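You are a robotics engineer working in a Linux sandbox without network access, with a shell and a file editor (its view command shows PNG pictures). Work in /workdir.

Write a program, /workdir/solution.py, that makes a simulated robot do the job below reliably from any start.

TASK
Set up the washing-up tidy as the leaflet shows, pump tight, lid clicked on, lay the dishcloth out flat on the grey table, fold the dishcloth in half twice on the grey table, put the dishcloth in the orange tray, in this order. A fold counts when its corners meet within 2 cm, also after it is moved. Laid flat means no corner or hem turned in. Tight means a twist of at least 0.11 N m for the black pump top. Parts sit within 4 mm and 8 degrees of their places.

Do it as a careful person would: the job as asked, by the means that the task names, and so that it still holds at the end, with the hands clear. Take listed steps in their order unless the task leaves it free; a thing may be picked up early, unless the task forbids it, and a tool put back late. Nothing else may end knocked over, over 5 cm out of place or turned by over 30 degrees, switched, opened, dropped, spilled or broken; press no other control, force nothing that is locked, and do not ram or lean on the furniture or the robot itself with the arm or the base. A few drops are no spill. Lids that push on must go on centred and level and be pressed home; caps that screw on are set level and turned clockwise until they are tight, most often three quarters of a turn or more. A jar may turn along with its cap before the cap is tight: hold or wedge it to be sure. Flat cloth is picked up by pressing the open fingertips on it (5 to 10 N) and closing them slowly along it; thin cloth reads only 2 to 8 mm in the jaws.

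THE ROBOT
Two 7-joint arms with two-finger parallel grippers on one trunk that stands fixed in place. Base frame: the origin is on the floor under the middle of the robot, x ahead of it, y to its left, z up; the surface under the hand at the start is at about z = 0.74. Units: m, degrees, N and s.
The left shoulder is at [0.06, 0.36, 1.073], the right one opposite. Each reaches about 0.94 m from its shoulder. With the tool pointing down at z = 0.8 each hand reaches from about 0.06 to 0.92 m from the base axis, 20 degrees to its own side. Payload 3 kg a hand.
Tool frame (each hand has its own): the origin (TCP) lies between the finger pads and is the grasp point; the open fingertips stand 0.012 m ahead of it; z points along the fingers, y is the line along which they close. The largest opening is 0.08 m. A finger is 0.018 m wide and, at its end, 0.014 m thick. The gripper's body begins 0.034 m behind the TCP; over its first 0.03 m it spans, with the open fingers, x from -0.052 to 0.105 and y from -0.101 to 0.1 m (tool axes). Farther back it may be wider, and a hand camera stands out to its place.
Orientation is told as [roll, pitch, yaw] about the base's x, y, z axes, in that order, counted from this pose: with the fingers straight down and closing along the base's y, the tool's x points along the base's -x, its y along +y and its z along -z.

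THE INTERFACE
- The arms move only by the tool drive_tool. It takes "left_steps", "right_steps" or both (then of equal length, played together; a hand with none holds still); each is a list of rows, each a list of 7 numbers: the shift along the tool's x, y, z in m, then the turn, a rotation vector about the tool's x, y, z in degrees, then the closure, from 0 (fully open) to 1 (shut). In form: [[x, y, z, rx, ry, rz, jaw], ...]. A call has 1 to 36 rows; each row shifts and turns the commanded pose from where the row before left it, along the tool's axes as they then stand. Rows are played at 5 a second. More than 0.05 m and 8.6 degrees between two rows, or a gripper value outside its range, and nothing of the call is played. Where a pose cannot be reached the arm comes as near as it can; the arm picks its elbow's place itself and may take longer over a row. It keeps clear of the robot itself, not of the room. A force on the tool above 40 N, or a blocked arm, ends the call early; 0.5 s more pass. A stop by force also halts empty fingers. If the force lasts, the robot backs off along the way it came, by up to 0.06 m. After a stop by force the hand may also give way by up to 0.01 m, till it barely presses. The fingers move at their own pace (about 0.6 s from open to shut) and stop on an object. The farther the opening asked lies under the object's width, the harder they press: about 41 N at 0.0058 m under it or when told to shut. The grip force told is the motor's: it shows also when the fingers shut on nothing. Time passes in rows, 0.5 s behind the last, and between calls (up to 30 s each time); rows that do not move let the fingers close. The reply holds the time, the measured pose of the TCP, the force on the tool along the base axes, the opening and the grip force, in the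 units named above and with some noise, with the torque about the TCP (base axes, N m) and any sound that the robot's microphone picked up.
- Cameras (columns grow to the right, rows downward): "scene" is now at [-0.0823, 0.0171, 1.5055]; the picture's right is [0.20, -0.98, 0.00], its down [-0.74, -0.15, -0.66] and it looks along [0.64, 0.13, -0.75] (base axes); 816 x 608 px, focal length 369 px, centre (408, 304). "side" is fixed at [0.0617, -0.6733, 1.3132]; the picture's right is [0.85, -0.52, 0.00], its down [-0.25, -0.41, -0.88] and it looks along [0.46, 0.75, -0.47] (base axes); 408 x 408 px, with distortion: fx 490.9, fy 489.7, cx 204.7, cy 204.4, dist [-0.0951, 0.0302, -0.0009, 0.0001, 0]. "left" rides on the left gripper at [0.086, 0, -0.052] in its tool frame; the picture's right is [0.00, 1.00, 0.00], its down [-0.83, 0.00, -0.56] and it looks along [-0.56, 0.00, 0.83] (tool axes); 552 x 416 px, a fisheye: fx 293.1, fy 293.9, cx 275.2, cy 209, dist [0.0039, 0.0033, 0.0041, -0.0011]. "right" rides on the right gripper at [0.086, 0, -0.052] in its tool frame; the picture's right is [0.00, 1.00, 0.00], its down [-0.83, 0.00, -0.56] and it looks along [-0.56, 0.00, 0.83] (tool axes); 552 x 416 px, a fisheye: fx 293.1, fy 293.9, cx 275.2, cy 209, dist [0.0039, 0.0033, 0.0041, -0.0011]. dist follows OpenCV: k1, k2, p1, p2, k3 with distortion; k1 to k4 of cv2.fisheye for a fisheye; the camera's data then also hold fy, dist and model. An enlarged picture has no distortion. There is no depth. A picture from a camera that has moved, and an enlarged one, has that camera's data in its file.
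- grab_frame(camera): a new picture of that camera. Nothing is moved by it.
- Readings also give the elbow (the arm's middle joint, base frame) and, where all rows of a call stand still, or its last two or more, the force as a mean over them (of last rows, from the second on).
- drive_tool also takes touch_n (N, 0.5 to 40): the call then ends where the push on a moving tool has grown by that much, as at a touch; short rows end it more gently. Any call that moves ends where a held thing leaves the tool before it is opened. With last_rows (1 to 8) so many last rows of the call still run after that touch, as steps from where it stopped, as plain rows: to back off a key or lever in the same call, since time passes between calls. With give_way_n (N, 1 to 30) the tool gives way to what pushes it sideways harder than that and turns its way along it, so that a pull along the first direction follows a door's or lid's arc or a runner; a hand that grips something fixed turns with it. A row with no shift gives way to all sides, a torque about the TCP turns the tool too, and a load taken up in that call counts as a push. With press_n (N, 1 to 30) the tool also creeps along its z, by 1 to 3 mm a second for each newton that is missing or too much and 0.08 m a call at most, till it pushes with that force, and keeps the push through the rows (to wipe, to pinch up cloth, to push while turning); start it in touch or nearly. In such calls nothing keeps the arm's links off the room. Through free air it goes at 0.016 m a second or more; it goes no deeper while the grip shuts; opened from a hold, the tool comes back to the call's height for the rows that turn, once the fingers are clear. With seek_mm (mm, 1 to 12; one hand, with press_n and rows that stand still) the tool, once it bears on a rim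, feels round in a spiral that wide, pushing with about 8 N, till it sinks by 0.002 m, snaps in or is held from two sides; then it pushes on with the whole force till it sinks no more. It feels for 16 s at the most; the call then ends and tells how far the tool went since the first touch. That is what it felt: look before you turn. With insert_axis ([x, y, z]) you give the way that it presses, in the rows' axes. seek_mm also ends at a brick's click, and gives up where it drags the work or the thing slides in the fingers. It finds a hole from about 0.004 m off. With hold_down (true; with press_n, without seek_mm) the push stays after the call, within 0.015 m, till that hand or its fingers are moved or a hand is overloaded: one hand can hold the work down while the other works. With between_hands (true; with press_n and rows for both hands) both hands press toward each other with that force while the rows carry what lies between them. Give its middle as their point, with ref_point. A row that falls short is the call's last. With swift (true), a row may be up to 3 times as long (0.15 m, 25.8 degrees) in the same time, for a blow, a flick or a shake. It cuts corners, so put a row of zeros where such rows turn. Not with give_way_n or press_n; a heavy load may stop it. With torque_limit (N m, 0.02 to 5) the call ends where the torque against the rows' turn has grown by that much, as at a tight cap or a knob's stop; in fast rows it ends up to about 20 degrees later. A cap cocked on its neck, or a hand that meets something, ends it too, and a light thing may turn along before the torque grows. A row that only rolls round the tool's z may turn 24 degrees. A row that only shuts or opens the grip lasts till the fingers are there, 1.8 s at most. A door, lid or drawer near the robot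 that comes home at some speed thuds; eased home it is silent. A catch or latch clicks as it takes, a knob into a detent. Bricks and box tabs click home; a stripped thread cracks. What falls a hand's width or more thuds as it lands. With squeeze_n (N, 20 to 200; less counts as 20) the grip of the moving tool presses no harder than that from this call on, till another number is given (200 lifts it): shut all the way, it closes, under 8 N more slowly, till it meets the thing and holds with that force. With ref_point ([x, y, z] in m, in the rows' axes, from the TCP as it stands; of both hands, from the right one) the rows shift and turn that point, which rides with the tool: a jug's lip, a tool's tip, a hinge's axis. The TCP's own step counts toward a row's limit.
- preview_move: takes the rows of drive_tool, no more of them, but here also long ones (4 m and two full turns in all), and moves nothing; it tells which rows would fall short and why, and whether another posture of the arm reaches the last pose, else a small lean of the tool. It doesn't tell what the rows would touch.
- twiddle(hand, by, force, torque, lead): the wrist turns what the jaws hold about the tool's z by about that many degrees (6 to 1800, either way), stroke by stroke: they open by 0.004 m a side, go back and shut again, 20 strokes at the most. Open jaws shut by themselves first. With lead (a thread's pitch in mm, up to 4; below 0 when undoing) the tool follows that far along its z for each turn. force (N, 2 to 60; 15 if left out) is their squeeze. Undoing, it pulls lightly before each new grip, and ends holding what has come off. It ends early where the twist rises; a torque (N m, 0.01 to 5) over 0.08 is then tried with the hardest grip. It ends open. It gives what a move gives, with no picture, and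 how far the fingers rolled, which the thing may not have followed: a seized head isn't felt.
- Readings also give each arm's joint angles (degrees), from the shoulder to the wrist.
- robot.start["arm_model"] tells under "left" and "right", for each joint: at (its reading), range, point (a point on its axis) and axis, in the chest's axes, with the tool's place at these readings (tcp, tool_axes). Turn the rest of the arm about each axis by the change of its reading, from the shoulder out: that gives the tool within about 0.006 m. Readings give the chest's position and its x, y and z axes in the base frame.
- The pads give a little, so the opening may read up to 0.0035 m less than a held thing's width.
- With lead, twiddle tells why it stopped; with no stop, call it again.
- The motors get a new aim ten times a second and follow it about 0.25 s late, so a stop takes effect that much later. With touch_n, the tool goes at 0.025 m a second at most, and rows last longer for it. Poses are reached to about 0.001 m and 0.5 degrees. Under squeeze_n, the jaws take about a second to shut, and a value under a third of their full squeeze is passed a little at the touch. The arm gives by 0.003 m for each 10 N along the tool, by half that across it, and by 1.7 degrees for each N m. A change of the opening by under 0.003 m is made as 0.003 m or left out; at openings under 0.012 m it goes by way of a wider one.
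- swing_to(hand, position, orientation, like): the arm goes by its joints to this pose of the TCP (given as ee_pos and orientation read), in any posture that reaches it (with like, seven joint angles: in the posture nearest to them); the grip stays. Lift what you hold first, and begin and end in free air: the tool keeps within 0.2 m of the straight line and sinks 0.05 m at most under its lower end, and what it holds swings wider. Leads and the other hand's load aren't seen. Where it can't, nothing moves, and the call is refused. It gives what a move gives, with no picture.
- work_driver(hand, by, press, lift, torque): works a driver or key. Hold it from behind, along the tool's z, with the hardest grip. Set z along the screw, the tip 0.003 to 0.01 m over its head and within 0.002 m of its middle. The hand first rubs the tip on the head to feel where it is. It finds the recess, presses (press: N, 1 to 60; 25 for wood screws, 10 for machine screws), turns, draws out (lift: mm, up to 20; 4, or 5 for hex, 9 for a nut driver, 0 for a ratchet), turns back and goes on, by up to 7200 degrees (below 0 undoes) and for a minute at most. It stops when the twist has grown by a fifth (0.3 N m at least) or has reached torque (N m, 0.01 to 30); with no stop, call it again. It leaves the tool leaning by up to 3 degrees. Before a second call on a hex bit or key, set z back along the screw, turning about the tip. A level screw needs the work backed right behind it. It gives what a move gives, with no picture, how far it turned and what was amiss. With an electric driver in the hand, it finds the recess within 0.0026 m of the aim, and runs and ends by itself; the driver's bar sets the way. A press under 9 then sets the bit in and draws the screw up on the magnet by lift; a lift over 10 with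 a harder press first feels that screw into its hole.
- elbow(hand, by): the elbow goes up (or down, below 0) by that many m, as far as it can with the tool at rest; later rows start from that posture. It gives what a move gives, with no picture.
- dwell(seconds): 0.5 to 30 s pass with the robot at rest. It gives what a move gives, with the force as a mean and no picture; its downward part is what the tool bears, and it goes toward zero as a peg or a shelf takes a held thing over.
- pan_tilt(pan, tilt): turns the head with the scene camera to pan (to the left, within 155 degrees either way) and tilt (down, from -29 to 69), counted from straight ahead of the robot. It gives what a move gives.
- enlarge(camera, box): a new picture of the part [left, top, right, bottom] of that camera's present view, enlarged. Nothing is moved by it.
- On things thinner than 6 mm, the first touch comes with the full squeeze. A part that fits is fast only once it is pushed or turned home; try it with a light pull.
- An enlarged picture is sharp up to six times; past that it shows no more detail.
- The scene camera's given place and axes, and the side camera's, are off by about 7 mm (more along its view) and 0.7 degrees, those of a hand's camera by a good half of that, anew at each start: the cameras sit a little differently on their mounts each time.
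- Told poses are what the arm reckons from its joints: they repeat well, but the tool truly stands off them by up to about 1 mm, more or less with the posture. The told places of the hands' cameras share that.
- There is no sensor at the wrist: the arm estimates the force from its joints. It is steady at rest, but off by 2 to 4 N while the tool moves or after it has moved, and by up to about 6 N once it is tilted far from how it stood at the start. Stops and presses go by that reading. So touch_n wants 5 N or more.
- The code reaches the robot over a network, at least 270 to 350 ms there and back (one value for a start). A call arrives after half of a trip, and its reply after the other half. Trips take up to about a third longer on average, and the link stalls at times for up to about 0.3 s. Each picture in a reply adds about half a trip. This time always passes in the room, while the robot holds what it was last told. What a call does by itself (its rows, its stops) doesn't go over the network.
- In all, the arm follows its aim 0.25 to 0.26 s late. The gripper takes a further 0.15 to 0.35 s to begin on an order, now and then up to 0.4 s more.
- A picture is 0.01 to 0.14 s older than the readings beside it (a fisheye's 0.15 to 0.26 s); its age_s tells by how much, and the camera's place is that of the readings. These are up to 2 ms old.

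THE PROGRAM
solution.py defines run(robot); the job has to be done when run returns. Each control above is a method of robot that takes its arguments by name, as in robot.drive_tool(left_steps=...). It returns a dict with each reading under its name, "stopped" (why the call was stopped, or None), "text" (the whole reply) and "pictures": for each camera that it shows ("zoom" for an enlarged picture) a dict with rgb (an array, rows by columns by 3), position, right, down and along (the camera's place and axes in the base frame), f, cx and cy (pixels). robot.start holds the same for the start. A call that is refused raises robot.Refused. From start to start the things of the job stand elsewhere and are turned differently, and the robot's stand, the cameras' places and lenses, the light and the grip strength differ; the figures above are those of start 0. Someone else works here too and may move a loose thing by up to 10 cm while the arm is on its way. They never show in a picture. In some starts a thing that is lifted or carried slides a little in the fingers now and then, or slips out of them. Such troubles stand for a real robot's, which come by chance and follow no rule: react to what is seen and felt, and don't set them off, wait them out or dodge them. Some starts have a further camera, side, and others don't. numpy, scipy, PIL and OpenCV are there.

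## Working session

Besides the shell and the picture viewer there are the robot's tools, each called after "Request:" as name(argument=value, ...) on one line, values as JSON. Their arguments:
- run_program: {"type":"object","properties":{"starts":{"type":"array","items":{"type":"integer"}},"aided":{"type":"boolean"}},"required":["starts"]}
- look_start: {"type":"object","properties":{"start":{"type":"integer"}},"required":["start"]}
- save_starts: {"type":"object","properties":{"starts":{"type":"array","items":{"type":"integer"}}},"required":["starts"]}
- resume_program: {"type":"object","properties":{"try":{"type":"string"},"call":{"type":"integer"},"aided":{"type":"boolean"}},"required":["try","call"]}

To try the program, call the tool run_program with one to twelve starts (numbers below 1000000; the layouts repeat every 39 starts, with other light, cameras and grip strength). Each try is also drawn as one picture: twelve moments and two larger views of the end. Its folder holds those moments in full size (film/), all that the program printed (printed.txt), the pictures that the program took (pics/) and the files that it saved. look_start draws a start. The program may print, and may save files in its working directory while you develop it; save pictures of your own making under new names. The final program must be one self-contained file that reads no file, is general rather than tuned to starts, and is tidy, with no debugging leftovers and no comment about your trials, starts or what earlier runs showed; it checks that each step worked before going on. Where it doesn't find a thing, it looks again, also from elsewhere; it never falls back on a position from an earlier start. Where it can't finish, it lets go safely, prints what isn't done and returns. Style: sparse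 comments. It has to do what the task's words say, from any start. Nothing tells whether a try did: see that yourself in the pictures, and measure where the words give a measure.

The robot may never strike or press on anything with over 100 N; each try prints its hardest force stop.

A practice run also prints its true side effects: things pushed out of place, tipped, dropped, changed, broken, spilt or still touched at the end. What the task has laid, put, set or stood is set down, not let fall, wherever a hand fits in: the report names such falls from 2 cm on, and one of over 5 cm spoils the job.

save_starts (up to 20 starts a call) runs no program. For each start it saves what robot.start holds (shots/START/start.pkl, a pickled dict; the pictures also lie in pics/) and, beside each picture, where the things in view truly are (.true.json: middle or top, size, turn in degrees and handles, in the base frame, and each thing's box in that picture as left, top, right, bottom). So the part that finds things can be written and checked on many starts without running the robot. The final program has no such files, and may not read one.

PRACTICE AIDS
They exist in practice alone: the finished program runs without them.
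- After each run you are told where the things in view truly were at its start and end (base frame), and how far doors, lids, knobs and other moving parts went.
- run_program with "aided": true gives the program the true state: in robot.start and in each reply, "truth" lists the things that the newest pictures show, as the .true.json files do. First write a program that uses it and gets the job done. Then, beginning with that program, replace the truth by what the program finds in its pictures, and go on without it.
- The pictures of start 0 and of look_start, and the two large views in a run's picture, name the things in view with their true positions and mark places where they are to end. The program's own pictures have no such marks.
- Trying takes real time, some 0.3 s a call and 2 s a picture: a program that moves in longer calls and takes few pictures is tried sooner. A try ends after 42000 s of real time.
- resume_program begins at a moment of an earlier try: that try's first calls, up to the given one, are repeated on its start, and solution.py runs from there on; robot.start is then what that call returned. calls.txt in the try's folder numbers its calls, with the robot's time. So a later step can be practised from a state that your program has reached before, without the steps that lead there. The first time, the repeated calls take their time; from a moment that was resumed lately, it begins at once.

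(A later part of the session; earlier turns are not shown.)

```bash
cd /workdir; cat src/b_room.py src/h_run.py src/c_view.py
```

```text
# ---------------------------------------------------------------- the things

# Round parts as stacked cylinders (radius, from, to) on their own z axis; the pump's spout lies along its x.
ROUND = {
    'bottle': [(0.025, 0, 0.076), (0.02, 0.076, 0.082), (0.013, 0.082, 0.0993)],
    'dish': [(0.028, 0, 0.028)],
    'brush': [(0.0235, 0, 0.03), (0.016, 0.03, 0.064)],
    'tin': [(0.022, 0, 0.075)],
    'lid': [(0.0225, 0, 0.017)],
    'pump': [(0.003, 0, 0.05), (0.017, 0.05, 0.066), (0.01, 0.066, 0.09)]}
BOXES = {'base': (0.216, 0.08, 0.022), 'block': (0.048, 0.048, 0.056), 'tray': (0.19, 0.24, 0.022)}
WELLS = {'bottle': (-0.07, 0.026), 'dish': (0.0, 0.029), 'tin': (0.07, 0.023)}
STACKED = {'pump': ('bottle', 0.04), 'brush': ('dish', 0.004), 'lid': ('tin', 0.069)}
# In the leaflet's order: the heights to grip each part at, its width there, and how much higher it stands on the rim of its seat.
Part = namedtuple('Part', 'grips width rim')
PARTS = {'bottle': Part((0.069, 0.074), 0.05, 0.016), 'pump': Part((0.062,), 0.034, 0.0095), 'dish': Part((0.029,), 0.056, 0.016),
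         'brush': Part((0.052,), 0.032, 0.024), 'tin': Part((0.052, 0.062), 0.044, 0.016), 'lid': Part((0.0185,), 0.045, 0.006)}
WELL_FLOOR = 0.006
COLLAR = 0.058


def upright(pos, yaw=0.0):
    return Pose(np.array(pos, float), spin(yaw * UP))


def on(pose, local):
    return pose.pos + np.asarray(local, float) @ pose.axes.T


def solids_of(name, pose):
    if name in BOXES:
        return [box(on(pose, UP * BOXES[name][2] / 2), BOXES[name], pose.axes)]
    solids = [cylinder(pose.pos, pose.axes[:, 2], *part) for part in ROUND[name]]
    if name == 'pump':
        solids.append(box(on(pose, (0.02, 0, 0.086)), (0.028, 0.008, 0.008), pose.axes))
    return solids


def spheres_of(name, pose):
    rims = [(r * np.cos(a), r * np.sin(a), z) for r, *ends in ROUND[name] for z in ends for a in np.arange(8) * np.pi / 4]
    return balls(on(pose, rims), 0.002)


class Room:
    """What is known of where things are. The table stands square to the robot, between a wall on the left and a counter."""

    def __init__(self):
        self.things, self.fitted, self.lifted, self.offered = {}, [], set(), None
        self.front, self.wall = 0.24, 0.53
        self.cloth = np.zeros((0, 4))

    def solids(self, *without):
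        solids = [half_space(TABLE * UP, UP), half_space(vec(0, self.wall, 0), vec(0, -1, 0)),
                  half_space(vec(self.front + 0.71, 0, 0), vec(-1, 0, 0)),
                  box(vec(self.front + 0.4, self.wall - 1.4, 0.5), (0.9, 1.0, 0.86)),
                  box(vec(-0.03, 0, TABLE / 2), (0.36, 1.1, TABLE)), cylinder(vec(-0.15, 0, 0), UP, 0.1, 0, 1.7)]
        if 'base' not in self.things:
            return solids + [box(vec(0.7, 0.1, TABLE), (0.9, 1.2, 0.25)), box(vec(0.9, 0.3, TABLE), (0.4, 0.8, 0.56))]
        solids.append(box(vec(self.leaflet_foot() + 0.096, self.wall - 0.29, TABLE + 0.1325), (0.012, 0.58, 0.335), spin([0, 36, 0])))
        if len(self.cloth) and 'cloth' not in without:
            solids.append(cluster(self.cloth))
        return solids + [s for name, pose in self.things.items() if name not in without for s in solids_of(name, pose)]

    def leaflet_foot(self):
        """The leaflet leans back from a line behind the base."""
        return max(self.front + 0.45, on(self.things['base'], lattice([-0.108, 0.108], [-0.04, 0.04], [0]))[:, 0].max())

    def seat(self, name):
        if name in WELLS:
            return on(self.things['base'], (WELLS[name][0], 0, WELL_FLOOR))
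        holder, height = STACKED[name]
        return self.things[holder].pos + height * UP

    def place(self, name, pose):
        """Notes where a thing is; what is fitted to the base goes along with it."""
        self.things[name] = pose
        for part in self.fitted * (name == 'base'):
            self.things[part] = Pose(self.seat(part), self.things[part].axes)
def run(robot):
    body, room = Body(robot), Room()
    eyes = Eyes(body, room)
    jobs = {'setting up the tidy': Tidy, 'laying out, folding and stowing the dishcloth': Laundry}
    if start_no() in _LOG.get('cloth first', ()): jobs = dict(list(jobs.items())[::-1])  #DEV
    try:
        eyes.explore()
        for job, worker in list(jobs.items()):
            worker(body, room, eyes).work()
            del jobs[job]
            log('DONE', job)  #DEV
        print('The tidy is set up and the folded dishcloth is in the tray.')
    except (Trouble, robot.Refused) as trouble:
        log('FAILED', trouble)  #DEV
        print(f'Not done: {"; ".join(jobs)} ({trouble}).')
    for hand in (body.left, body.right):
        with suppress(Trouble):
            hand.park(room.solids())
# ---------------------------------------------------------------- pictures

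LENS_AT = vec(0.086, 0, -0.052)
CLEAR_SIGHT = unit(vec(-0.375, 0, 0.927))  # middle of what a hand camera sees past the fingers


class View:
    """A picture and its camera; `mount` corrects the camera's place and turn in the frame `holder`."""

    def __init__(self, picture, holder=np.eye(3), mount=np.zeros(6)):
        self.rgb = np.asarray(picture['rgb'], np.float32)
        self.told = Pose(vec(picture['position']), Rotation.from_matrix(np.c_[picture['right'], picture['down'], picture['along']]).as_matrix())
        self.focal = vec(picture['f'], picture.get('fy', picture['f']))
        self.centre = vec(picture['cx'], picture['cy'])
        self.fisheye = np.r_[1, picture['dist']][::-1] if picture.get('model') == 'fisheye' else None
        self.holder = holder
        self.correct(mount)

    def correct(self, mount):
        self.pos = self.told.pos + self.holder @ mount[:3]
        self.axes = spin(self.holder @ mount[3:]) @ self.told.axes

    def project(self, points):
        d = (points - self.pos) @ self.axes
        if self.fisheye is None:
            return self.centre + self.focal * d[..., :2] / np.maximum(d[..., 2:], 1e-6)
        off = np.maximum(norm(d[..., :2]), 1e-9)
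        angle = np.arctan2(off, d[..., 2])
        return self.centre + self.focal * d[..., :2] * (angle * np.polyval(self.fisheye, angle ** 2) / off)[..., None]

    def rays(self, pixels):
        flat = (pixels - self.centre) / self.focal
        depth = np.ones(flat.shape[:-1])
        if self.fisheye is not None:
            angle = off = np.maximum(norm(flat), 1e-9)
            for _ in range(4):
                angle = off / np.polyval(self.fisheye, angle ** 2)
            depth = off / np.tan(angle)
        return unit(np.concatenate([flat, depth[..., None]], -1)) @ self.axes.T

    def on_plane(self, pixels, z):
        rays = self.rays(pixels)
        return self.pos + rays * ((z - self.pos[2]) / rays[..., 2])[..., None]

    def shows(self, points):
        pixels = self.project(points)
        return pixels.min() > 8 and (self.rgb.shape[1::-1] - pixels).min() > 8

    def sample(self, points, image=None):
        pixels = self.project(points).astype(np.float32)
        return cv2.remap(self.rgb if image is None else image, pixels[..., 0], pixels[..., 1], cv2.INTER_LINEAR)


def disc(radius):
    return cv2.getStructuringElement(cv2.MORPH_ELLIPSE, (2 * radius + 1,) * 2)


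def ground_grid(centre, half, step, yaw=0.0):
    """Points of a level square, rows running against its x and columns against its y."""
    line = -np.arange(-half, half + step / 2, step)
    return centre + line[:, None, None] * heading(yaw) + line[None, :, None] * heading(yaw + 90)


def viewpoints(target, distance, leans=(0, 10, 20), yaws=np.arange(-180, 180, 15.0)):
    options = []
    for lean in leans:
        for yaw in yaws:
            axes = tool_axes(yaw, 22 - lean)
            options.append((target - axes @ (distance * CLEAR_SIGHT + LENS_AT), axes, abs(lean - leans[0]) / 10, None))
    return options
```

```bash
cd /workdir; cat src/d_parts.py
```

```text
# ---------------------------------------------------------------- seeing the parts

def hoop(radius, z, x=0.0, count=24):
    return radius * heading(np.arange(count) * 360 / count) + (x, 0, z)


def frame(length, width, z, count=40):
    square = hoop(1, 0, count=count)
    return square / np.abs(square).max(-1, keepdims=True) * (length / 2, width / 2, 0) + z * UP


def edge(bright, dark, weight=1.0):
    return [('contrast', bright, weight / 2), ('contrast', dark, -weight / 2)]


def rim(radius, z):
    return edge(hoop(radius, z, count=36), np.vstack([hoop(radius - 0.003, z), hoop(radius + 0.003, z)]), 1.5)


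SIDES = (90, -90)


def flank(radius, low, high, angles=(145, 180, 215)):
    """Points on the upper side of a lying cylinder."""
    return np.array([radius * heading(a) + z * UP for a in angles for z in np.linspace(low, high, 7)])


def tin_section(grown):
    return np.vstack([flank(0.022 + grown, 0.005, 0.07, SIDES), lattice([0], np.linspace(-0.017, 0.017, 4), [-grown, 0.075 + grown])])


# How each thing looks: (map, points in the thing's frame, weight).
LOOKS = {
    'base': [('wood', frame(0.206, 0.07, 0.022), 0.5), ('wood', frame(0.236, 0.1, 0.01), -0.3),
             *edge(*(np.vstack([hoop(r + side, 0.022, x) for x, r in WELLS.values()]) for side in (0.0013, -0.0013)))],
    'bottle': [('red', hoop(0.019, 0.076), 0.5), ('dark', hoop(0.006, 0.0993), 0.3), *edge(hoop(0.0117, 0.0993), hoop(0.009, 0.0993))],
    'dish': [('cream', hoop(0.0265, 0.028), 0.3), ('wood', hoop(0.032, 0.028), -0.1), *rim(0.0265, 0.028)],
    'tin': [('cream', hoop(0.012, 0.075), -0.3), ('dark', hoop(0.012, 0.075), 0.2), *rim(0.0205, 0.075)],
    'lid': [('wood', hoop(0.02, 0.017), 0.7), ('wood', hoop(0.028, 0.012), -0.5), ('dark', hoop(0.008, 0.017), -0.5),
            *edge(hoop(0.0212, 0.017), hoop(0.0238, 0.017))],
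    'brush': [('wood', np.vstack([hoop(0.019, 0.03), hoop(0.012, 0.058)]), 0.5), ('wood', hoop(0.031, 0.02), -0.3), ('red', hoop(0.012, 0.058), -0.5),
              *edge(hoop(0.0148, 0.058), hoop(0.0172, 0.058), 0.4)],
    'block': [('wood', frame(0.043, 0.043, 0.056), 0.7), ('wood', frame(0.064, 0.064, 0.04), -0.4), ('dark', hoop(0.0015, 0.056), 0.3),
              *edge(frame(0.0454, 0.0454, 0.056), frame(0.0506, 0.0506, 0.056))],
    'pump head': [('black', np.vstack([hoop(0.012, 0.054, count=8), hoop(0.012, 0.063, count=8), hoop(0.005, 0.086, count=6)]), 0.6),
                  ('black', lattice([0.016, 0.023, 0.03], [0], [0.086]), 0.15)],
    'tray': [('wood', frame(0.18, 0.23, 0.022), 1), ('wood', frame(0.21, 0.26, 0.012), -0.5), *edge(frame(0.187, 0.237, 0.022, 80), frame(0.193, 0.243, 0.022, 80), 0.5)],
    'lying bottle': [('red', np.vstack([flank(0.025, 0.004, 0.076), flank(0.012, 0.09, 0.096)[::3]]), 0.6), ('red', flank(0.032, 0.004, 0.074, SIDES), -0.2),
                     ('red', flank(0.02, 0.09, 0.1, SIDES), -0.15)],
    'lying brush': [('wood', np.vstack([flank(0.022, 0.003, 0.03, (130, 180, 230)), flank(0.014, 0.042, 0.06)]), 0.6), ('red', flank(0.02, 0.003, 0.06), -0.4),
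                    ('wood', np.vstack([flank(0.023, 0.04, 0.06, SIDES), flank(0.03, 0.003, 0.03, SIDES)]), -0.4)],
    'lying tin': [('wood', flank(0.022, 0.005, 0.07), -0.5), ('dark', flank(0.022, 0.005, 0.07), -0.3), *edge(tin_section(-0.003), tin_section(0.003), 0.8),
                  ('sharp', tin_section(0), 0.4), ('sharp', tin_section(0.007), -0.3)]}
LOOKS['pump'] = LOOKS['pump head'] + [('contrast', lattice([0], [0], np.linspace(0.003, 0.035, 8)), 0.25)]
LOOKS.update({name + ' well': edge(hoop(r + 0.0013, 0.022, count=48), hoop(r - 0.0013, 0.022, count=48)) for name, (_, r) in WELLS.items()})
# Cylinders whose outlines show: (foot, axis, radius, length, weight), with a negative weight for a bright one.
SHAPES = {'pump head': [((0, 0, 0.0503), UP, 0.0166, 0.0157, 0.5), ((0, 0, 0.081), UP, 0.0094, 0.0085, 0.35), ((0.008, 0, 0.0862), heading(0), 0.004, 0.0255, 0.45)]}
SHAPES['pump'] = SHAPES['pump head'] + [((0, 0, 0), UP, 0.003, 0.045, -0.4)]
# Turned parts as (height, radius), and the maps that tell their skylines: (map, distance outside the skyline, weight).
PROFILES = {'bottle': [(0, 0.025), (0.072, 0.025), (0.082, 0.021), (0.087, 0.0128), (0.0993, 0.0128)], 'tin': [(0, 0.022), (0.075, 0.022)],
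            'brush': [(0, 0.0235), (0.022, 0.0213), (0.0225, 0.0227), (0.032, 0.0227), (0.038, 0.011), (0.05, 0.016), (0.058, 0.016), (0.064, 0.009)]}
SKYLINES = {'brush': [('wood', -0.001, 0.5), ('wood', 0.002, -0.5), ('sharp', 0, 0.2)], 'lying bottle': [('red', -0.002, 0.5), ('red', 0.002, -0.5), ('sharp', 0, 0.2)],
            'lying tin': [('contrast', -0.0015, 0.4), ('contrast', 0.002, -0.4), ('sharp', 0, 0.5), ('sharp', 0.004, -0.3)]}
SKYLINES['lying brush'] = SKYLINES['brush']
YAW_STEPS = {'base': np.arange(0, 360, 4.0), 'block': np.arange(0, 90, 10.0), 'tray': np.arange(0, 180, 5.0)}
LEAST_FIT = {'base': 0.6, 'bottle': 0.9, 'dish': 0.6, 'tin': 0.6, 'lid': 0.6, 'block': 0.6, 'brush': 0.78, 'pump': 0.95, 'tray': 0.7,
             'pump head': 0.66, 'lying bottle': 0.76, 'lying brush': 0.84, 'lying tin': 0.55}


def outline(eye, foot, axis, radius, low, high):
    """Points round a cylinder as it shows from `eye`, for many poses at once."""
    height = ((eye - foot) * axis).sum(-1, keepdims=True)
    near = eye - foot - height * axis
    graze = np.arccos(np.minimum(radius / norm(near), 1))[:, None]
    arc, line = np.linspace(-0.8, 0.8, int(2 + 500 * radius)), np.linspace(low, high, int(3 + 200 * (high - low)))[1:-1]
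    ends = [np.where(facing, np.pi + (np.pi - graze) * arc, graze * arc) for facing in (height < low, height > high)]
    angles = np.hstack(ends + [side * graze * np.ones_like(line) for side in (1, -1)])[..., None]
    along = vec(np.full_like(arc, low), np.full_like(arc, high), line, line)[:, None]
    near, axis = unit(near)[:, None], axis[:, None]
    return foot[:, None] + along * axis + radius * (np.cos(angles) * near + np.sin(angles) * np.cross(axis, near))


def skyline(profile, eye, grown):
    """Where sight lines from `eye` graze a turned part that has grown by so much; all in the part's frame."""
    z, radius = np.transpose(profile) + [[0], [grown]]
    z[[0, -1]] += -grown, grown
    z = np.sort(z)
    points = np.vstack([hoop(np.interp(height, z, radius), height, count=60) for height in np.union1d(z, np.linspace(z[0], z[-1], 20))])
    rays = points[:, None] + np.linspace(-0.05, 0.05, 40)[:, None] * unit(points - eye)[:, None]
    return points[(norm(rays[..., :2]) > np.interp(rays[..., 2], z, radius, 0, 0) - 0.0002).all(1)]


def shades(rgb):
    return np.log(cv2.GaussianBlur(rgb, (0, 0), 0.7) + 4)


def table_shade(view):
    """The shade of the pixels that have the commonest tint."""
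    samples = view.sample(ground_grid(vec(0.58, 0.22, TABLE), 0.14, 0.007), shades(view.rgb)).reshape(-1, 3)
    tints = samples - samples[:, 1:2]
    alike = norm(tints[:, None] - tints) < 0.03
    return np.median(samples[alike[alike.sum(1).argmax()]], 0)


class Sight(View):
    """A picture turned into maps of what its pixels look like; `grey` is the table's shade."""

    def __init__(self, picture, holder, mount, grey):
        super().__init__(picture, holder, mount)
        shade = shades(self.rgb) - grey
        red, _, blue = np.moveaxis(cv2.GaussianBlur(shade - shade[..., 1:2], (0, 0), 1), -1, 0)
        light, pixels = shade.mean(-1), self.focal[0] / (self.pos[2] - TABLE - 0.02)
        ramp = lambda value, low, high: np.clip((value - low) / (high - low), 0, 1).astype(np.float32)
        smooth = cv2.GaussianBlur(light, (0, 0), 0.0006 * pixels)
        around = np.minimum(cv2.morphologyEx(smooth, cv2.MORPH_CLOSE, np.ones((int(0.075 * pixels),) * 2, np.uint8)), 0)
        self.maps = {'light': light.astype(np.float32), 'wood': ramp(red - blue, 0.17, 0.32), 'red': ramp(red, 0.255, 0.335), 'dark': ramp(-light, 0.4, 0.8),
                     'cream': ramp(red - blue, 0.04, 0.12), 'black': ramp(around - light, 0.3, 0.7) * ramp(np.hypot(red, blue), 0.25, 0.12),
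                     'sharp': np.tanh(np.hypot(*np.gradient(smooth)) * 0.001 * pixels / 0.06).astype(np.float32),
                     'contrast': np.tanh((smooth - cv2.GaussianBlur(light, (0, 0), 0.003 * pixels)) / 0.1).astype(np.float32)}

    def match(self, name, pos, axes):
        """How well the thing would fit at each of these poses."""
        eye = (self.pos - pos[0]) @ axes[0]
        looks = LOOKS[name] + [(kind, skyline(PROFILES[name.split()[-1]], eye, grown), weight) for kind, grown, weight in SKYLINES.get(name, ())]
        looks = [(kind, points @ np.swapaxes(axes, -1, -2) + pos[:, None], weight) for kind, points, weight in looks]
        for foot, axis, radius, length, weight in SHAPES.get(name, ()):
            looks += edge(*(outline(self.pos, pos + axes @ foot, axes @ axis, radius + d, -d, length + d) for d in (0.0012, -0.0012)), weight)
        return sum(weight * self.sample(points, self.maps[kind]).mean(-1) for kind, points, weight in looks)


def scan(name, sights, centre, half, turns, taken=(), lift=0.0, slack=0.006):
    """Free poses on a grid that fit better than those round them, the best first; each picture may be off by `slack`."""
    step = 0.002
    grid, planes, totals = ground_grid(centre, half, step), {}, []
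    barred = -9.0 * (clearance(taken, balls(grid.reshape(-1, 3) + 0.005 * UP)[:, None]) < 0.008).reshape(grid.shape[:2])
    size = 2 * int(max(norm(points).max() for _, points, _ in LOOKS[name]) / step) + 5
    for axes in turns:
        kernels = {}
        for kind, points, weight in LOOKS[name]:
            for x, y, z in points @ axes.T:
                kernel = kernels.setdefault((kind, round((z + lift) / 0.004) * 0.004), np.zeros((size, size), np.float32))
                kernel[size // 2 - round(x / step), size // 2 - round(y / step)] += weight / len(points)
        total = barred
        for n, sight in enumerate(sights):
            fit = 0
            for (kind, z), kernel in kernels.items():
                if (n, kind, z) not in planes:
                    planes[n, kind, z] = sight.sample(ground_grid(centre + z * UP, half + size // 2 * step, step), sight.maps[kind])
                fit = fit + cv2.matchTemplate(planes[n, kind, z], kernel, cv2.TM_CCORR)
            total = total + cv2.dilate(fit, disc(round(slack / step))) + 0.05 * fit
        totals.append(total.astype(np.float32))
    best, turn = np.max(totals, 0), np.argmax(totals, 0)
    peaks = sorted(zip(*np.nonzero(best == ndimage.maximum_filter(best, 21))), key=lambda peak: -best[peak])
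    return [Pose(grid[peak] + lift * UP, turns[turn[peak]]) for peak in peaks[:6]]


def settle(name, sights, pose, reach, turn=0.0):
    """The pose nearby that fits best, and how well it fits."""
    random, pivot = np.random.default_rng(0), COLLAR * UP * (name == 'pump') + 0.04 * UP * (name != 'pump' and lies(pose))
    name = guise(name, pose)
    spread, count = vec(reach, reach, turn), 500 if turn else 250
    tries = spread * random.uniform(-1, 1, (6 * count, 3))
    for _ in range(9):
        axes = spin(tries[:, 2:] * UP) @ pose.axes
        pos = on(pose, pivot) + tries * (1, 1, 0) - axes @ pivot
        fit = np.mean([sight.match(name, pos, axes) for sight in sights], 0)
        best, spread = tries[np.argsort(-fit)[:10]], spread * 0.6
        tries = np.vstack([best, np.repeat(best, count // 10, 0) + spread * random.normal(0, 0.25, (count, 3))])
    return Pose(pos[fit.argmax()], axes[fit.argmax()]), fit.max()


def lies(pose):
    return pose.axes[2, 2] < 0.7


def guise(name, pose):
    """The entry of LOOKS that suits the pose."""
    if name == 'pump':
        return name if lies(pose) else 'pump head'
    return 'lying ' + name if lies(pose) else name


def middle_of(name, pose):
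    return on(pose, ROUND[name][-1][-1] / 2 * UP)


def toppled(name, middle, yaw):
    """A round part on its side, with its top toward `yaw`."""
    return Pose(at_height(middle, TABLE + ROUND[name][0][0]) - ROUND[name][-1][-1] / 2 * heading(yaw), spin(yaw * UP) @ spin([0, 90, 0]))


def lying(collar, yaw, side, tipped):
    """A pump with its head toward `yaw` and its spout to one side; it rests on its collar or has tipped onto its head."""
    tilt, roll, height = (107.3, 78, 0.0188) if tipped else (90, 66, 0.017)
    axes = spin(yaw * UP) @ spin([0, tilt, 0]) @ spin(side * roll * UP)
    return Pose(at_height(collar, TABLE + height) - COLLAR * axes[:, 2], axes)


def light_steps(sight, start, across, along):
    """Places on a line over the table top, and how the light rises there on most lines beside it."""
    places = start + np.arange(0, 0.3, 0.0005)[:, None] * across
    light = np.median(sight.sample(places[:, None] + np.linspace(0, 1, 60)[:, None] * along, sight.maps['light']), 1)
    return places, ndimage.gaussian_filter1d(light, 2, order=1)


class Eyes:
    """Finds things with the left hand's camera."""

    def __init__(self, body, room):
        self.body, self.room, self.hand = body, room, body.left
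        self.mount, self.grey = np.zeros(6), None

    def look(self, wide=False):
        reply = self.body.call('grab_frame', camera='left') if wide else self.body.call('enlarge', camera='left', box=[110, 0, 440, 295])
        picture = reply['pictures']['left' if wide else 'zoom']
        if self.grey is None:
            self.grey = table_shade(View(picture))
        return Sight(picture, self.hand.axes, self.mount, self.grey)

    def visit(self, target, distance, leans=(0, 10, 20), yaws=np.arange(-180, 180, 15.0)):
        solids = self.room.solids()
        self.hand.other.park(solids)
        self.hand.swing(self.hand.stations(viewpoints(target, distance, leans, yaws), solids, self.hand.gap, 0.0), solids)
        return self.look()

    def explore(self):
        """Finds the table and all that is on it, and how the camera sits on its mount."""
        room = self.room
        first = self.visit(vec(0.48, 0.3, TABLE), 0.5, yaws=(0, -15, 15))
        self.find_edges(first)
        self.survey(calibrate=True)
        first.correct(self.mount)
        self.find_edges(first)
        self.find_tray()
        self.find_cloth(vec(room.front + 0.26, room.wall - 0.5, TABLE))

    def find_edges(self, sight):
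        places, rise = light_steps(sight, vec(0.2, 0.05, TABLE), heading(0), vec(0, 0.45, 0))
        steps = np.flatnonzero((rise > 0.035) & (rise == ndimage.maximum_filter1d(rise, 21)))
        if not len(steps):
            raise Trouble('the front edge of the table is not in view')
        self.room.front = places[steps[-1], 0]
        places, rise = light_steps(sight, vec(self.room.front + 0.02, 0.45, TABLE), heading(90), vec(0.25, 0, 0))
        self.room.wall = places[rise.argmin(), 1] + 0.01
        log('edges %.4f %.4f' % (self.room.front, self.room.wall))  #DEV

    def find_tray(self):
        room = self.room
        places = [vec(room.front + x, room.wall - y, TABLE) for x, y in ((0.24, 0.72), (0.42, 0.76), (0.2, 0.6))]
        places.insert(0, room.things['tray'].pos if 'tray' in room.things else places[0])
        for centre, yaw in zip(places, (-45, 0, -30, -60)):
            sight = self.visit(centre, 0.5, (0, 10, 20, 30, 40, 50), yaw + np.array([0, 15, -15, 30, -30]))
            pose, fit = settle('tray', [sight], scan('tray', [sight], centre, 0.2, spin(YAW_STEPS['tray'][:, None] * UP), slack=0.002)[0], 0.006, 4)
            told('tray', pose, fit)  #DEV
            if fit > LEAST_FIT['tray']:
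                room.things['tray'] = pose
                return pose
        raise Trouble('the tray is not in view')

    def find_cloth(self, centre):
        room = self.room
        places = [centre] + [vec(room.front + x, room.wall - y, TABLE) for y in (0.55, 0.75, 0.3) for x in (0.3, 0.05)]
        for _ in range(8):
            centre = places.pop(0) if places else centre
            try:
                outline = Outline(self.visit(centre, 0.47, (0, 10, 20, 30)), centre)
            except Trouble:
                continue
            room.cloth = outline.spheres()
            told_cloth(outline)  #DEV
            if outline.whole:
                return outline
            places.insert(0, outline.centre)
        raise Trouble('cannot find the dishcloth')

    def survey(self, calibrate=False):
        """Finds the base and the parts that are not yet in it, from three sides."""
        room = self.room
        lost = [name for name in ('base', 'bottle', 'dish', 'tin', 'lid', 'block', 'brush', 'pump') if name not in room.fitted]
        for inset, yaws in ((0.25, (0, 80, -150)), (0.4, (-45, 45, -110)), (0.18, (-20, 110, -90))):
            centre, sights = vec(room.front + 0.23, room.wall - inset, TABLE), []
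            for distance, leans, yaw in zip((0.5, 0.46, 0.46), ((0, 10, 20), (15, 5, 25), (10, 0, 20)), yaws):
                try:
                    sights.append(self.visit(centre, distance, leans, yaw + np.array([0, 15, -15, 30, -30])))
                except Trouble:
                    continue
            if len(sights) < 1 + calibrate:
                continue
            if calibrate:
                self.find_parts(sights, lost, centre)
                self.calibrate(sights)
            lost, calibrate = self.find_parts(sights, lost, centre), False
            if not lost:
                return self.find_mouth(sights)
        raise Trouble('cannot find the ' + ', '.join(lost))

    def find_mouth(self, sights):
        """Looks closer at a lying tin, and tells its dark mouth from its bottom."""
        tin = self.room.things['tin']
        if lies(tin):
            with suppress(Trouble):
                sights = sights + [self.visit(middle_of('tin', tin), 0.35)]
            tin = settle('tin', sights, tin, 0.01, 40)[0]
            told('tin', tin, 9)  #DEV
            middle, yaws = middle_of('tin', tin), bearing(tin.axes[:, 2]) + np.array([0, 180])
            facing = lambda sight, yaw: unit(sight.pos - middle - 0.0375 * heading(yaw)) @ heading(yaw)
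            with suppress(Trouble):
                sights = sights + [self.visit(middle, 0.3, (45, 35, 25, 15), lattice(yaws, (0, 20, -20, 40, -40)).sum(1))]
            sight, yaw = max(((sight, yaw) for sight in sights for yaw in yaws), key=lambda view: facing(*view))
            light = sight.sample(on(toppled('tin', middle, yaw), hoop(0.006, 0.075))[None], sight.maps['light']).mean()
            log('   mouth light %.2f at %.0f facing %.2f' % (light, yaw, facing(sight, yaw)))  #DEV
            self.room.things['tin'] = toppled('tin', middle, yaw + 180 * (light > -0.8))

    def find_parts(self, sights, names, centre):
        """Searches round `centre`; gives the names of the things that do not show."""
        room, lost = self.room, []
        taken = [half_space(vec(room.front, 0, 0), AHEAD), half_space(vec(0, room.wall, 0), -LEFT)]
        taken += [solid for name, pose in room.things.items() if name not in names + room.fitted for solid in solids_of(name, pose)]
        for name in names:
            found = [settle(name, sights, guess, 0.008 + 0.004 * lies(guess), {'base': 4, 'block': 10, 'pump': 20}.get(name, 15 * lies(guess)))
                     for guess in self.guesses(name, sights, centre, taken)]
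            hidden = [bool(room.fitted) if name == 'base' else name != 'pump' and pose.pos[2] > TABLE + 0.003 and not lies(pose) for pose, _ in found]
            fits = [fit / LEAST_FIT[guise(name, pose)] / (0.65 if partly else 1) for (pose, fit), partly in zip(found, hidden)]
            if name in room.lifted or name == 'base': log('   guesses', [(guise(name, p), round(f, 2)) for p, f in found][:9])  #DEV
            pose, fit = found[np.argmax(fits)][0], max(fits)
            told(name, pose, fit)  #DEV
            if fit > 1 or name not in room.things:
                room.place(name, pose)
            if fit > 0.8:
                taken += solids_of(name, pose)
            if fit <= 1:
                lost.append(name)
        return lost

    def guesses(self, name, sights, centre, taken):
        """Rough poses of a thing: where it stands or lies free, and in or on its seat."""
        room = self.room
        taken = taken + ([] if name == 'base' else [half_space((room.leaflet_foot() + 0.02) * AHEAD, -AHEAD)])
        if name == 'pump':
            turns = [lying(centre, yaw, side, False).axes for yaw in range(0, 360, 15) for side in (1, -1)]
            rough = scan(name, sights, centre, 0.31, turns, taken, 0.017, 0.004)[0]
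            poses = [lying(on(rough, COLLAR * UP), bearing(rough.axes[:, 2]), side, tipped) for side in (1, -1) for tipped in (False, True)]
            poses += [upright(room.things['block'].pos + 0.006 * UP, yaw) for yaw in range(0, 360, 40)]
        elif name == 'base' and room.fitted:
            known = room.things[name]
            poses = [known] + scan(name, sights, known.pos, 0.12, spin(np.arange(-40, 41, 4)[:, None] * UP) @ known.axes, taken)[:1]
        else:
            poses = scan(name, sights, centre, 0.29, spin(YAW_STEPS.get(name, np.zeros(1))[:, None] * UP), taken)[:2]
        if name == room.offered:
            poses += [upright(room.seat(name) + high * UP, yaw) for high in (0, PARTS[name].rim) for yaw in range(0, 360, 40 if name == 'pump' else 360)]
        if name in room.lifted and 'lying ' + name in LOOKS:
            turns = [toppled(name, centre, yaw).axes for yaw in range(0, 180 if name == 'tin' else 360, 15)]
            rough = scan('lying ' + name, sights, centre, 0.31, turns, taken + [cluster(room.cloth)], ROUND[name][0][0], 0.004)
            ways = [(pose, 0) for pose in rough] if name == 'tin' else [(rough[0], 0), (rough[0], 180)]
            poses += [toppled(name, middle_of(name, pose), bearing(pose.axes[:, 2]) + turn) for pose, turn in ways]
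        return poses

    def calibrate(self, sights):
        """The mount for which all pictures agree on where the rims are."""
        things = self.room.things
        rims = {**{name + ' well': (upright(on(things['base'], (x, 0, 0))), 0.022) for name, (x, _) in WELLS.items()},
                **{name: (things[name], ROUND[name][-1][-1]) for name in ('bottle', 'dish', 'tin', 'lid')}}
        heights = np.array([TABLE + top for _, top in rims.values()])
        found = [[settle(name, [sight], pose, 0.012) for name, (pose, _) in rims.items()] for sight in sights]
        pixels = [sight.project(np.array([at_height(pose.pos, z) for (pose, _), z in zip(row, heights)])) for sight, row in zip(sights, found)]
        trust = np.array([[fit > LEAST_FIT.get(name, 0.4) for name, (_, fit) in zip(rims, row)] for row in found])[..., None] + 1e-6

        def misfit(mount):
            for sight in sights:
                sight.correct(mount)
            places = np.array([sight.on_plane(p, heights)[:, :2] for sight, p in zip(sights, pixels)])
            spacing = (norm(places[:, 0] - places[:, 2]) - WELLS['tin'][0] + WELLS['bottle'][0]) * trust[:, 0, 0] * trust[:, 2, 0]
            return vec((trust * (places - (trust * places).sum(0) / trust.sum(0))).ravel() / 0.0004, spacing / 0.0002, mount / usual)

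        usual = np.repeat([0.004, 0.4], 3)
        self.mount = least_squares(misfit, np.zeros(6), x_scale=usual, loss='soft_l1').x
        log('mount', self.mount * np.repeat([1000, 1], 3), 'rms %.2f' % np.sqrt(np.mean(misfit(self.mount) ** 2)), 'trusted', trust.sum().round())  #DEV
        for sight in sights:
            sight.correct(self.mount)

    def confirm(self, name, pose, reach=0.012, turn=0.0, share=1.0, sights=None):
        """The thing's pose, if it is about where it is expected."""
        found, fit = settle(name, sights or [self.look(wide=True)], pose, reach, turn)
        told(name, found, fit, pose)  #DEV
        if fit < share * LEAST_FIT[guise(name, pose)] or norm(found.pos - pose.pos) > 2 * reach:
            raise Trouble(f'the {name} is not where it was')
        return found
```

```bash
cd /workdir; grep -nE "TROUBLE|FAILED|relay|set down|twist |spout|REFUSED|DONE|STOP|stopped|PLAN|guesses|mouth" runs/046_start236/log.txt | cut -c1-220 | head -120
```

```text
11:   guesses [('base', np.float32(0.67)), ('base', np.float32(0.33))]
21:   guesses [('base', np.float32(1.3)), ('base', np.float32(0.51))]
37:PLAN bottle 2.6 0.0 0.069 room 0.0037 0.0449
38:PLAN bottle 1.8 0.0 0.074 room 0.0087 0.0497
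48:  #21 t65.4 drive[6]  L[0.4424,0.459,0.9004] o[0.0,-0.1,109.9] F[-0.7,0.4,0.1] T[0.18,-0.14,-0.25] g0.0089 STOP:row 5 (left hand): the held thing left the tool 
49:TROUBLE the bottle has slipped
60:   guesses [('base', np.float32(1.25)), ('base', np.float32(0.54))]
62:   guesses [('bottle', np.float32(0.8)), ('bottle', np.float32(0.79)), ('lying bottle', np.float32(1.05)), ('lying bottle', np.float32(0.84))]
80:PLAN relay 0.026
82:PLAN set down [0.3607 0.0208 0.7689] 2.2
84:  #42 t121.5 drive[4] {'touch_n': 6} L[0.3613,0.0205,0.768] o[-15.6,14.5,-124.0] F[-2.8,1.2,-0.1] T[-0.02,-0.21,-0.14] g0.0248 STOP:row 4 (left hand): touch 
95:   guesses [('base', np.float32(1.29)), ('base', np.float32(0.54))]
97:   guesses [('bottle', np.float32(0.58)), ('bottle', np.float32(0.48)), ('lying bottle', np.float32(0.71)), ('lying bottle', np.float32(0.76))]
111:   guesses [('bottle', np.float32(0.66)), ('bottle', np.float32(0.33)), ('lying bottle', np.float32(1.04)), ('lying bottle', np.float32(0.74))]
113:PLAN bottle 3.7 -45.0 0.069 room 0.0034 0.0254
114:PLAN bottle 3.0 -45.0 0.074 room 0.0073 0.0304
126:PLAN set down [0.381 0.058 0.814] 1.0
128:  #68 t195.5 drive[4] {'touch_n': 6} L[0.3813,0.0581,0.8148] o[0.0,-45.0,120.1] F[-3.8,-0.2,1.4] T[-0.03,-0.21,-0.31] g0.0479 STOP:row 4 (left hand): touch 
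139:   guesses [('base', np.float32(1.27)), ('base', np.float32(0.51))]
141:   guesses [('bottle', np.float32(1.13)), ('bottle', np.float32(0.49)), ('lying bottle', np.float32(0.6)), ('lying bottle', np.float32(0.58))]
149:PLAN bottle 2.2 0.0 0.069 room 0.0037 0.0375
150:PLAN bottle 1.4 0.0 0.074 room 0.0087 0.0421
167:  #90 t253.2 drive[6] {'touch_n': 6} L[0.6726,0.4077,0.8203] o[0.1,-0.1,-140.0] F[-0.7,1.0,2.3] T[-0.06,-0.01,-0.01] g0.0485 STOP:row 6 (left hand): touch 
174:PLAN pump 6.2 -55.0 0.062 room 0.0020 0.0200
175:PLAN pump 6.2 -55.0 0.062 room 0.0020 0.0200
193:  #109 t288.9 drive[5] {'touch_n': 6} L[0.6727,0.408,0.8561] o[-0.1,-55.0,124.0] F[-1.1,0.4,2.0] T[-0.14,-0.29,-0.14] g0.0330 STOP:row 4 (left hand): touch 
195:  #110 t291.1 drive[7] {'touch_n': 6} L[0.6727,0.4071,0.856] o[-0.1,-55.0,124.0] F[-2.2,1.3,2.5] T[-0.29,-0.29,-0.18] g0.0330 STOP:row 7 (left hand): touch 
198:  #113 t295.6 drive[2] {'touch_n': 6} L[0.6718,0.4088,0.8491] o[-0.1,-55.0,124.1] F[0.3,0.7,2.0] T[-0.17,-0.11,0.01] g0.0330 STOP:row 2 (left hand): touch 
207:PLAN strokes 0.3 0 120
221:   stroke late 52 turn 38 force 9 twist -0.05 z 0.8508
227:   stroke late 0 turn 90 force 5 twist -0.16 z 0.8503
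233:   stroke late 0 turn 90 force 6 twist -0.01 z 0.8500
239:   stroke late 0 turn 90 force 6 twist 0.00 z 0.8504
245:   stroke late 0 turn 90 force 7 twist 0.00 z 0.8506
251:   stroke late 0 turn 90 force 8 twist -0.08 z 0.8514
257:   stroke late 0 turn 90 force 7 twist -0.16 z 0.8513
263:   stroke late 0 turn 90 force 16 twist -0.04 z 0.8470
269:   stroke late 0 turn 90 force 19 twist 0.01 z 0.8472
282:   stroke late 0 turn 45 force 34 twist 0.09 z 0.8447
292:   stroke late 0 turn 45 force 1 twist -0.08 z 0.8475
294:   twist 0.18
302:   spout off -111
306:   stroke late 2 turn 88 force 0 twist -0.11 z 0.8477
311:   stroke late 0 turn 90 force 1 twist 0.05 z 0.8476
316:   stroke late 0 turn 58 force 4 twist -0.06 z 0.8484
325:   spout off 19
329:   stroke late 52 turn 20 force 2 twist 0.02 z 0.8474
338:   spout off -0
339:PLAN dish 4.5 0.0 0.029 room 0.0170 0.0056
340:PLAN dish 4.0 10.0 0.0306 room 0.0172 0.0125
341:PLAN dish 3.9 -20.0 0.0321 room 0.0177 0.0179
354:  #234 t531.7 swing  L[0.4587,0.3066,0.9197] o[-0.6,-19.9,-103.1] F[0.4,0.6,1.3] T[0.12,0.09,-0.2] g0.0083 STOP:stopped (left hand): the held thing left the tool {'heard': 'thud'}
355:TROUBLE the left arm was stopped: stopped (left hand): the held thing left the tool; the commanded pose is now the measured one
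366:   guesses [('base', np.float32(1.11)), ('base', np.float32(1.11))]
368:   guesses [('dish', np.float32(1.33)), ('dish', np.float32(0.3))]
374:PLAN dish 2.6 0.0 0.029 room 0.0170 0.0112
393:  #259 t586.7 drive[6] {'touch_n': 6} L[0.6635,0.338,0.7755] o[-0.1,-0.1,-130.0] F[-0.1,0.8,2.6] T[0.2,-0.1,-0.05] g0.0545 STOP:row 6 (left hand): touch 
400:PLAN brush 1.4 0.0 0.052 room 0.0220 0.0148
416:  #276 t617.8 drive[8] {'touch_n': 6} L[0.6643,0.3365,0.8023] o[-0.1,-0.1,-130.1] F[0.1,-0.4,2.8] T[0.1,0.03,-0.21] g0.0314 STOP:row 8 (left hand): touch 
423:PLAN tin 2.0 0.0 0.052 room 0.0110 0.0285
424:PLAN tin 1.8 0.0 0.062 room 0.0210 0.0292
435:  #289 t643.1 drive[6]  L[0.5559,0.4738,0.8942] o[0.1,0.1,90.0] F[-1.5,0.8,1.7] T[0.07,-0.13,-0.38] g0.0043 STOP:row 5 (left hand): the held thing left the tool 
436:TROUBLE the tin has slipped
447:   guesses [('base', np.float32(0.85)), ('base', np.float32(0.85))]
449:   guesses [('tin', np.float32(0.29)), ('tin', np.float32(0.3)), ('lying tin', np.float32(0.85)), ('lying tin', np.float32(0.29)), ('lying tin', np.float32(0.28)), ('lying tin', np.float32(0.27)), ('lying tin', np.fl
458:   mouth light -0.47 at 193 facing 0.58
459:TROUBLE the tin cannot be reached
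469:   guesses [('base', np.float32(0.85)), ('base', np.float32(0.85))]
471:   guesses [('tin', np.float32(0.29)), ('tin', np.float32(0.3)), ('lying tin', np.float32(0.85)), ('lying tin', np.float32(0.29)), ('lying tin', np.float32(0.31)), ('lying tin', np.float32(0.26)), ('lying tin', np.fl
480:   mouth light -0.52 at 193 facing 0.58
481:TROUBLE the tin cannot be reached
491:   guesses [('base', np.float32(0.86)), ('base', np.float32(0.86))]
493:   guesses [('tin', np.float32(0.29)), ('tin', np.float32(0.29)), ('lying tin', np.float32(0.85)), ('lying tin', np.float32(0.26)), ('lying tin', np.float32(0.24)), ('lying tin', np.float32(0.29)), ('lying tin', np.f
502:   mouth light -0.46 at 193 facing 0.59
503:TROUBLE the tin cannot be reached
513:   guesses [('base', np.float32(0.85)), ('base', np.float32(0.85))]
515:   guesses [('tin', np.float32(0.29)), ('tin', np.float32(0.29)), ('lying tin', np.float32(0.29)), ('lying tin', np.float32(0.85)), ('lying tin', np.float32(0.26)), ('lying tin', np.float32(0.3)), ('lying tin', np.fl
524:   mouth light -0.42 at 193 facing 0.59
525:TROUBLE the tin cannot be reached
535:   guesses [('base', np.float32(0.85)), ('base', np.float32(0.85))]
537:   guesses [('tin', np.float32(0.3)), ('tin', np.float32(0.3)), ('lying tin', np.float32(0.84)), ('lying tin', np.float32(0.27)), ('lying tin', np.float32(0.25)), ('lying tin', np.float32(0.24)), ('lying tin', np.flo
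546:   mouth light -0.41 at 193 facing 0.58
547:TROUBLE the tin cannot be reached
557:   guesses [('base', np.float32(0.86)), ('base', np.float32(0.86))]
559:   guesses [('tin', np.float32(0.29)), ('tin', np.float32(0.29)), ('lying tin', np.float32(0.85)), ('lying tin', np.float32(0.35)), ('lying tin', np.float32(0.31)), ('lying tin', np.float32(0.28)), ('lying tin', np.f
568:   mouth light -0.53 at 193 facing 0.58
569:TROUBLE the tin cannot be reached
579:   guesses [('base', np.float32(0.86)), ('base', np.float32(0.86))]
581:   guesses [('tin', np.float32(0.3)), ('tin', np.float32(0.3)), ('lying tin', np.float32(0.85)), ('lying tin', np.float32(0.31)), ('lying tin', np.float32(0.29)), ('lying tin', np.float32(0.27)), ('lying tin', np.flo
590:   mouth light -0.49 at 193 facing 0.58
591:TROUBLE the tin cannot be reached
595:FAILED the tin cannot be reached
```

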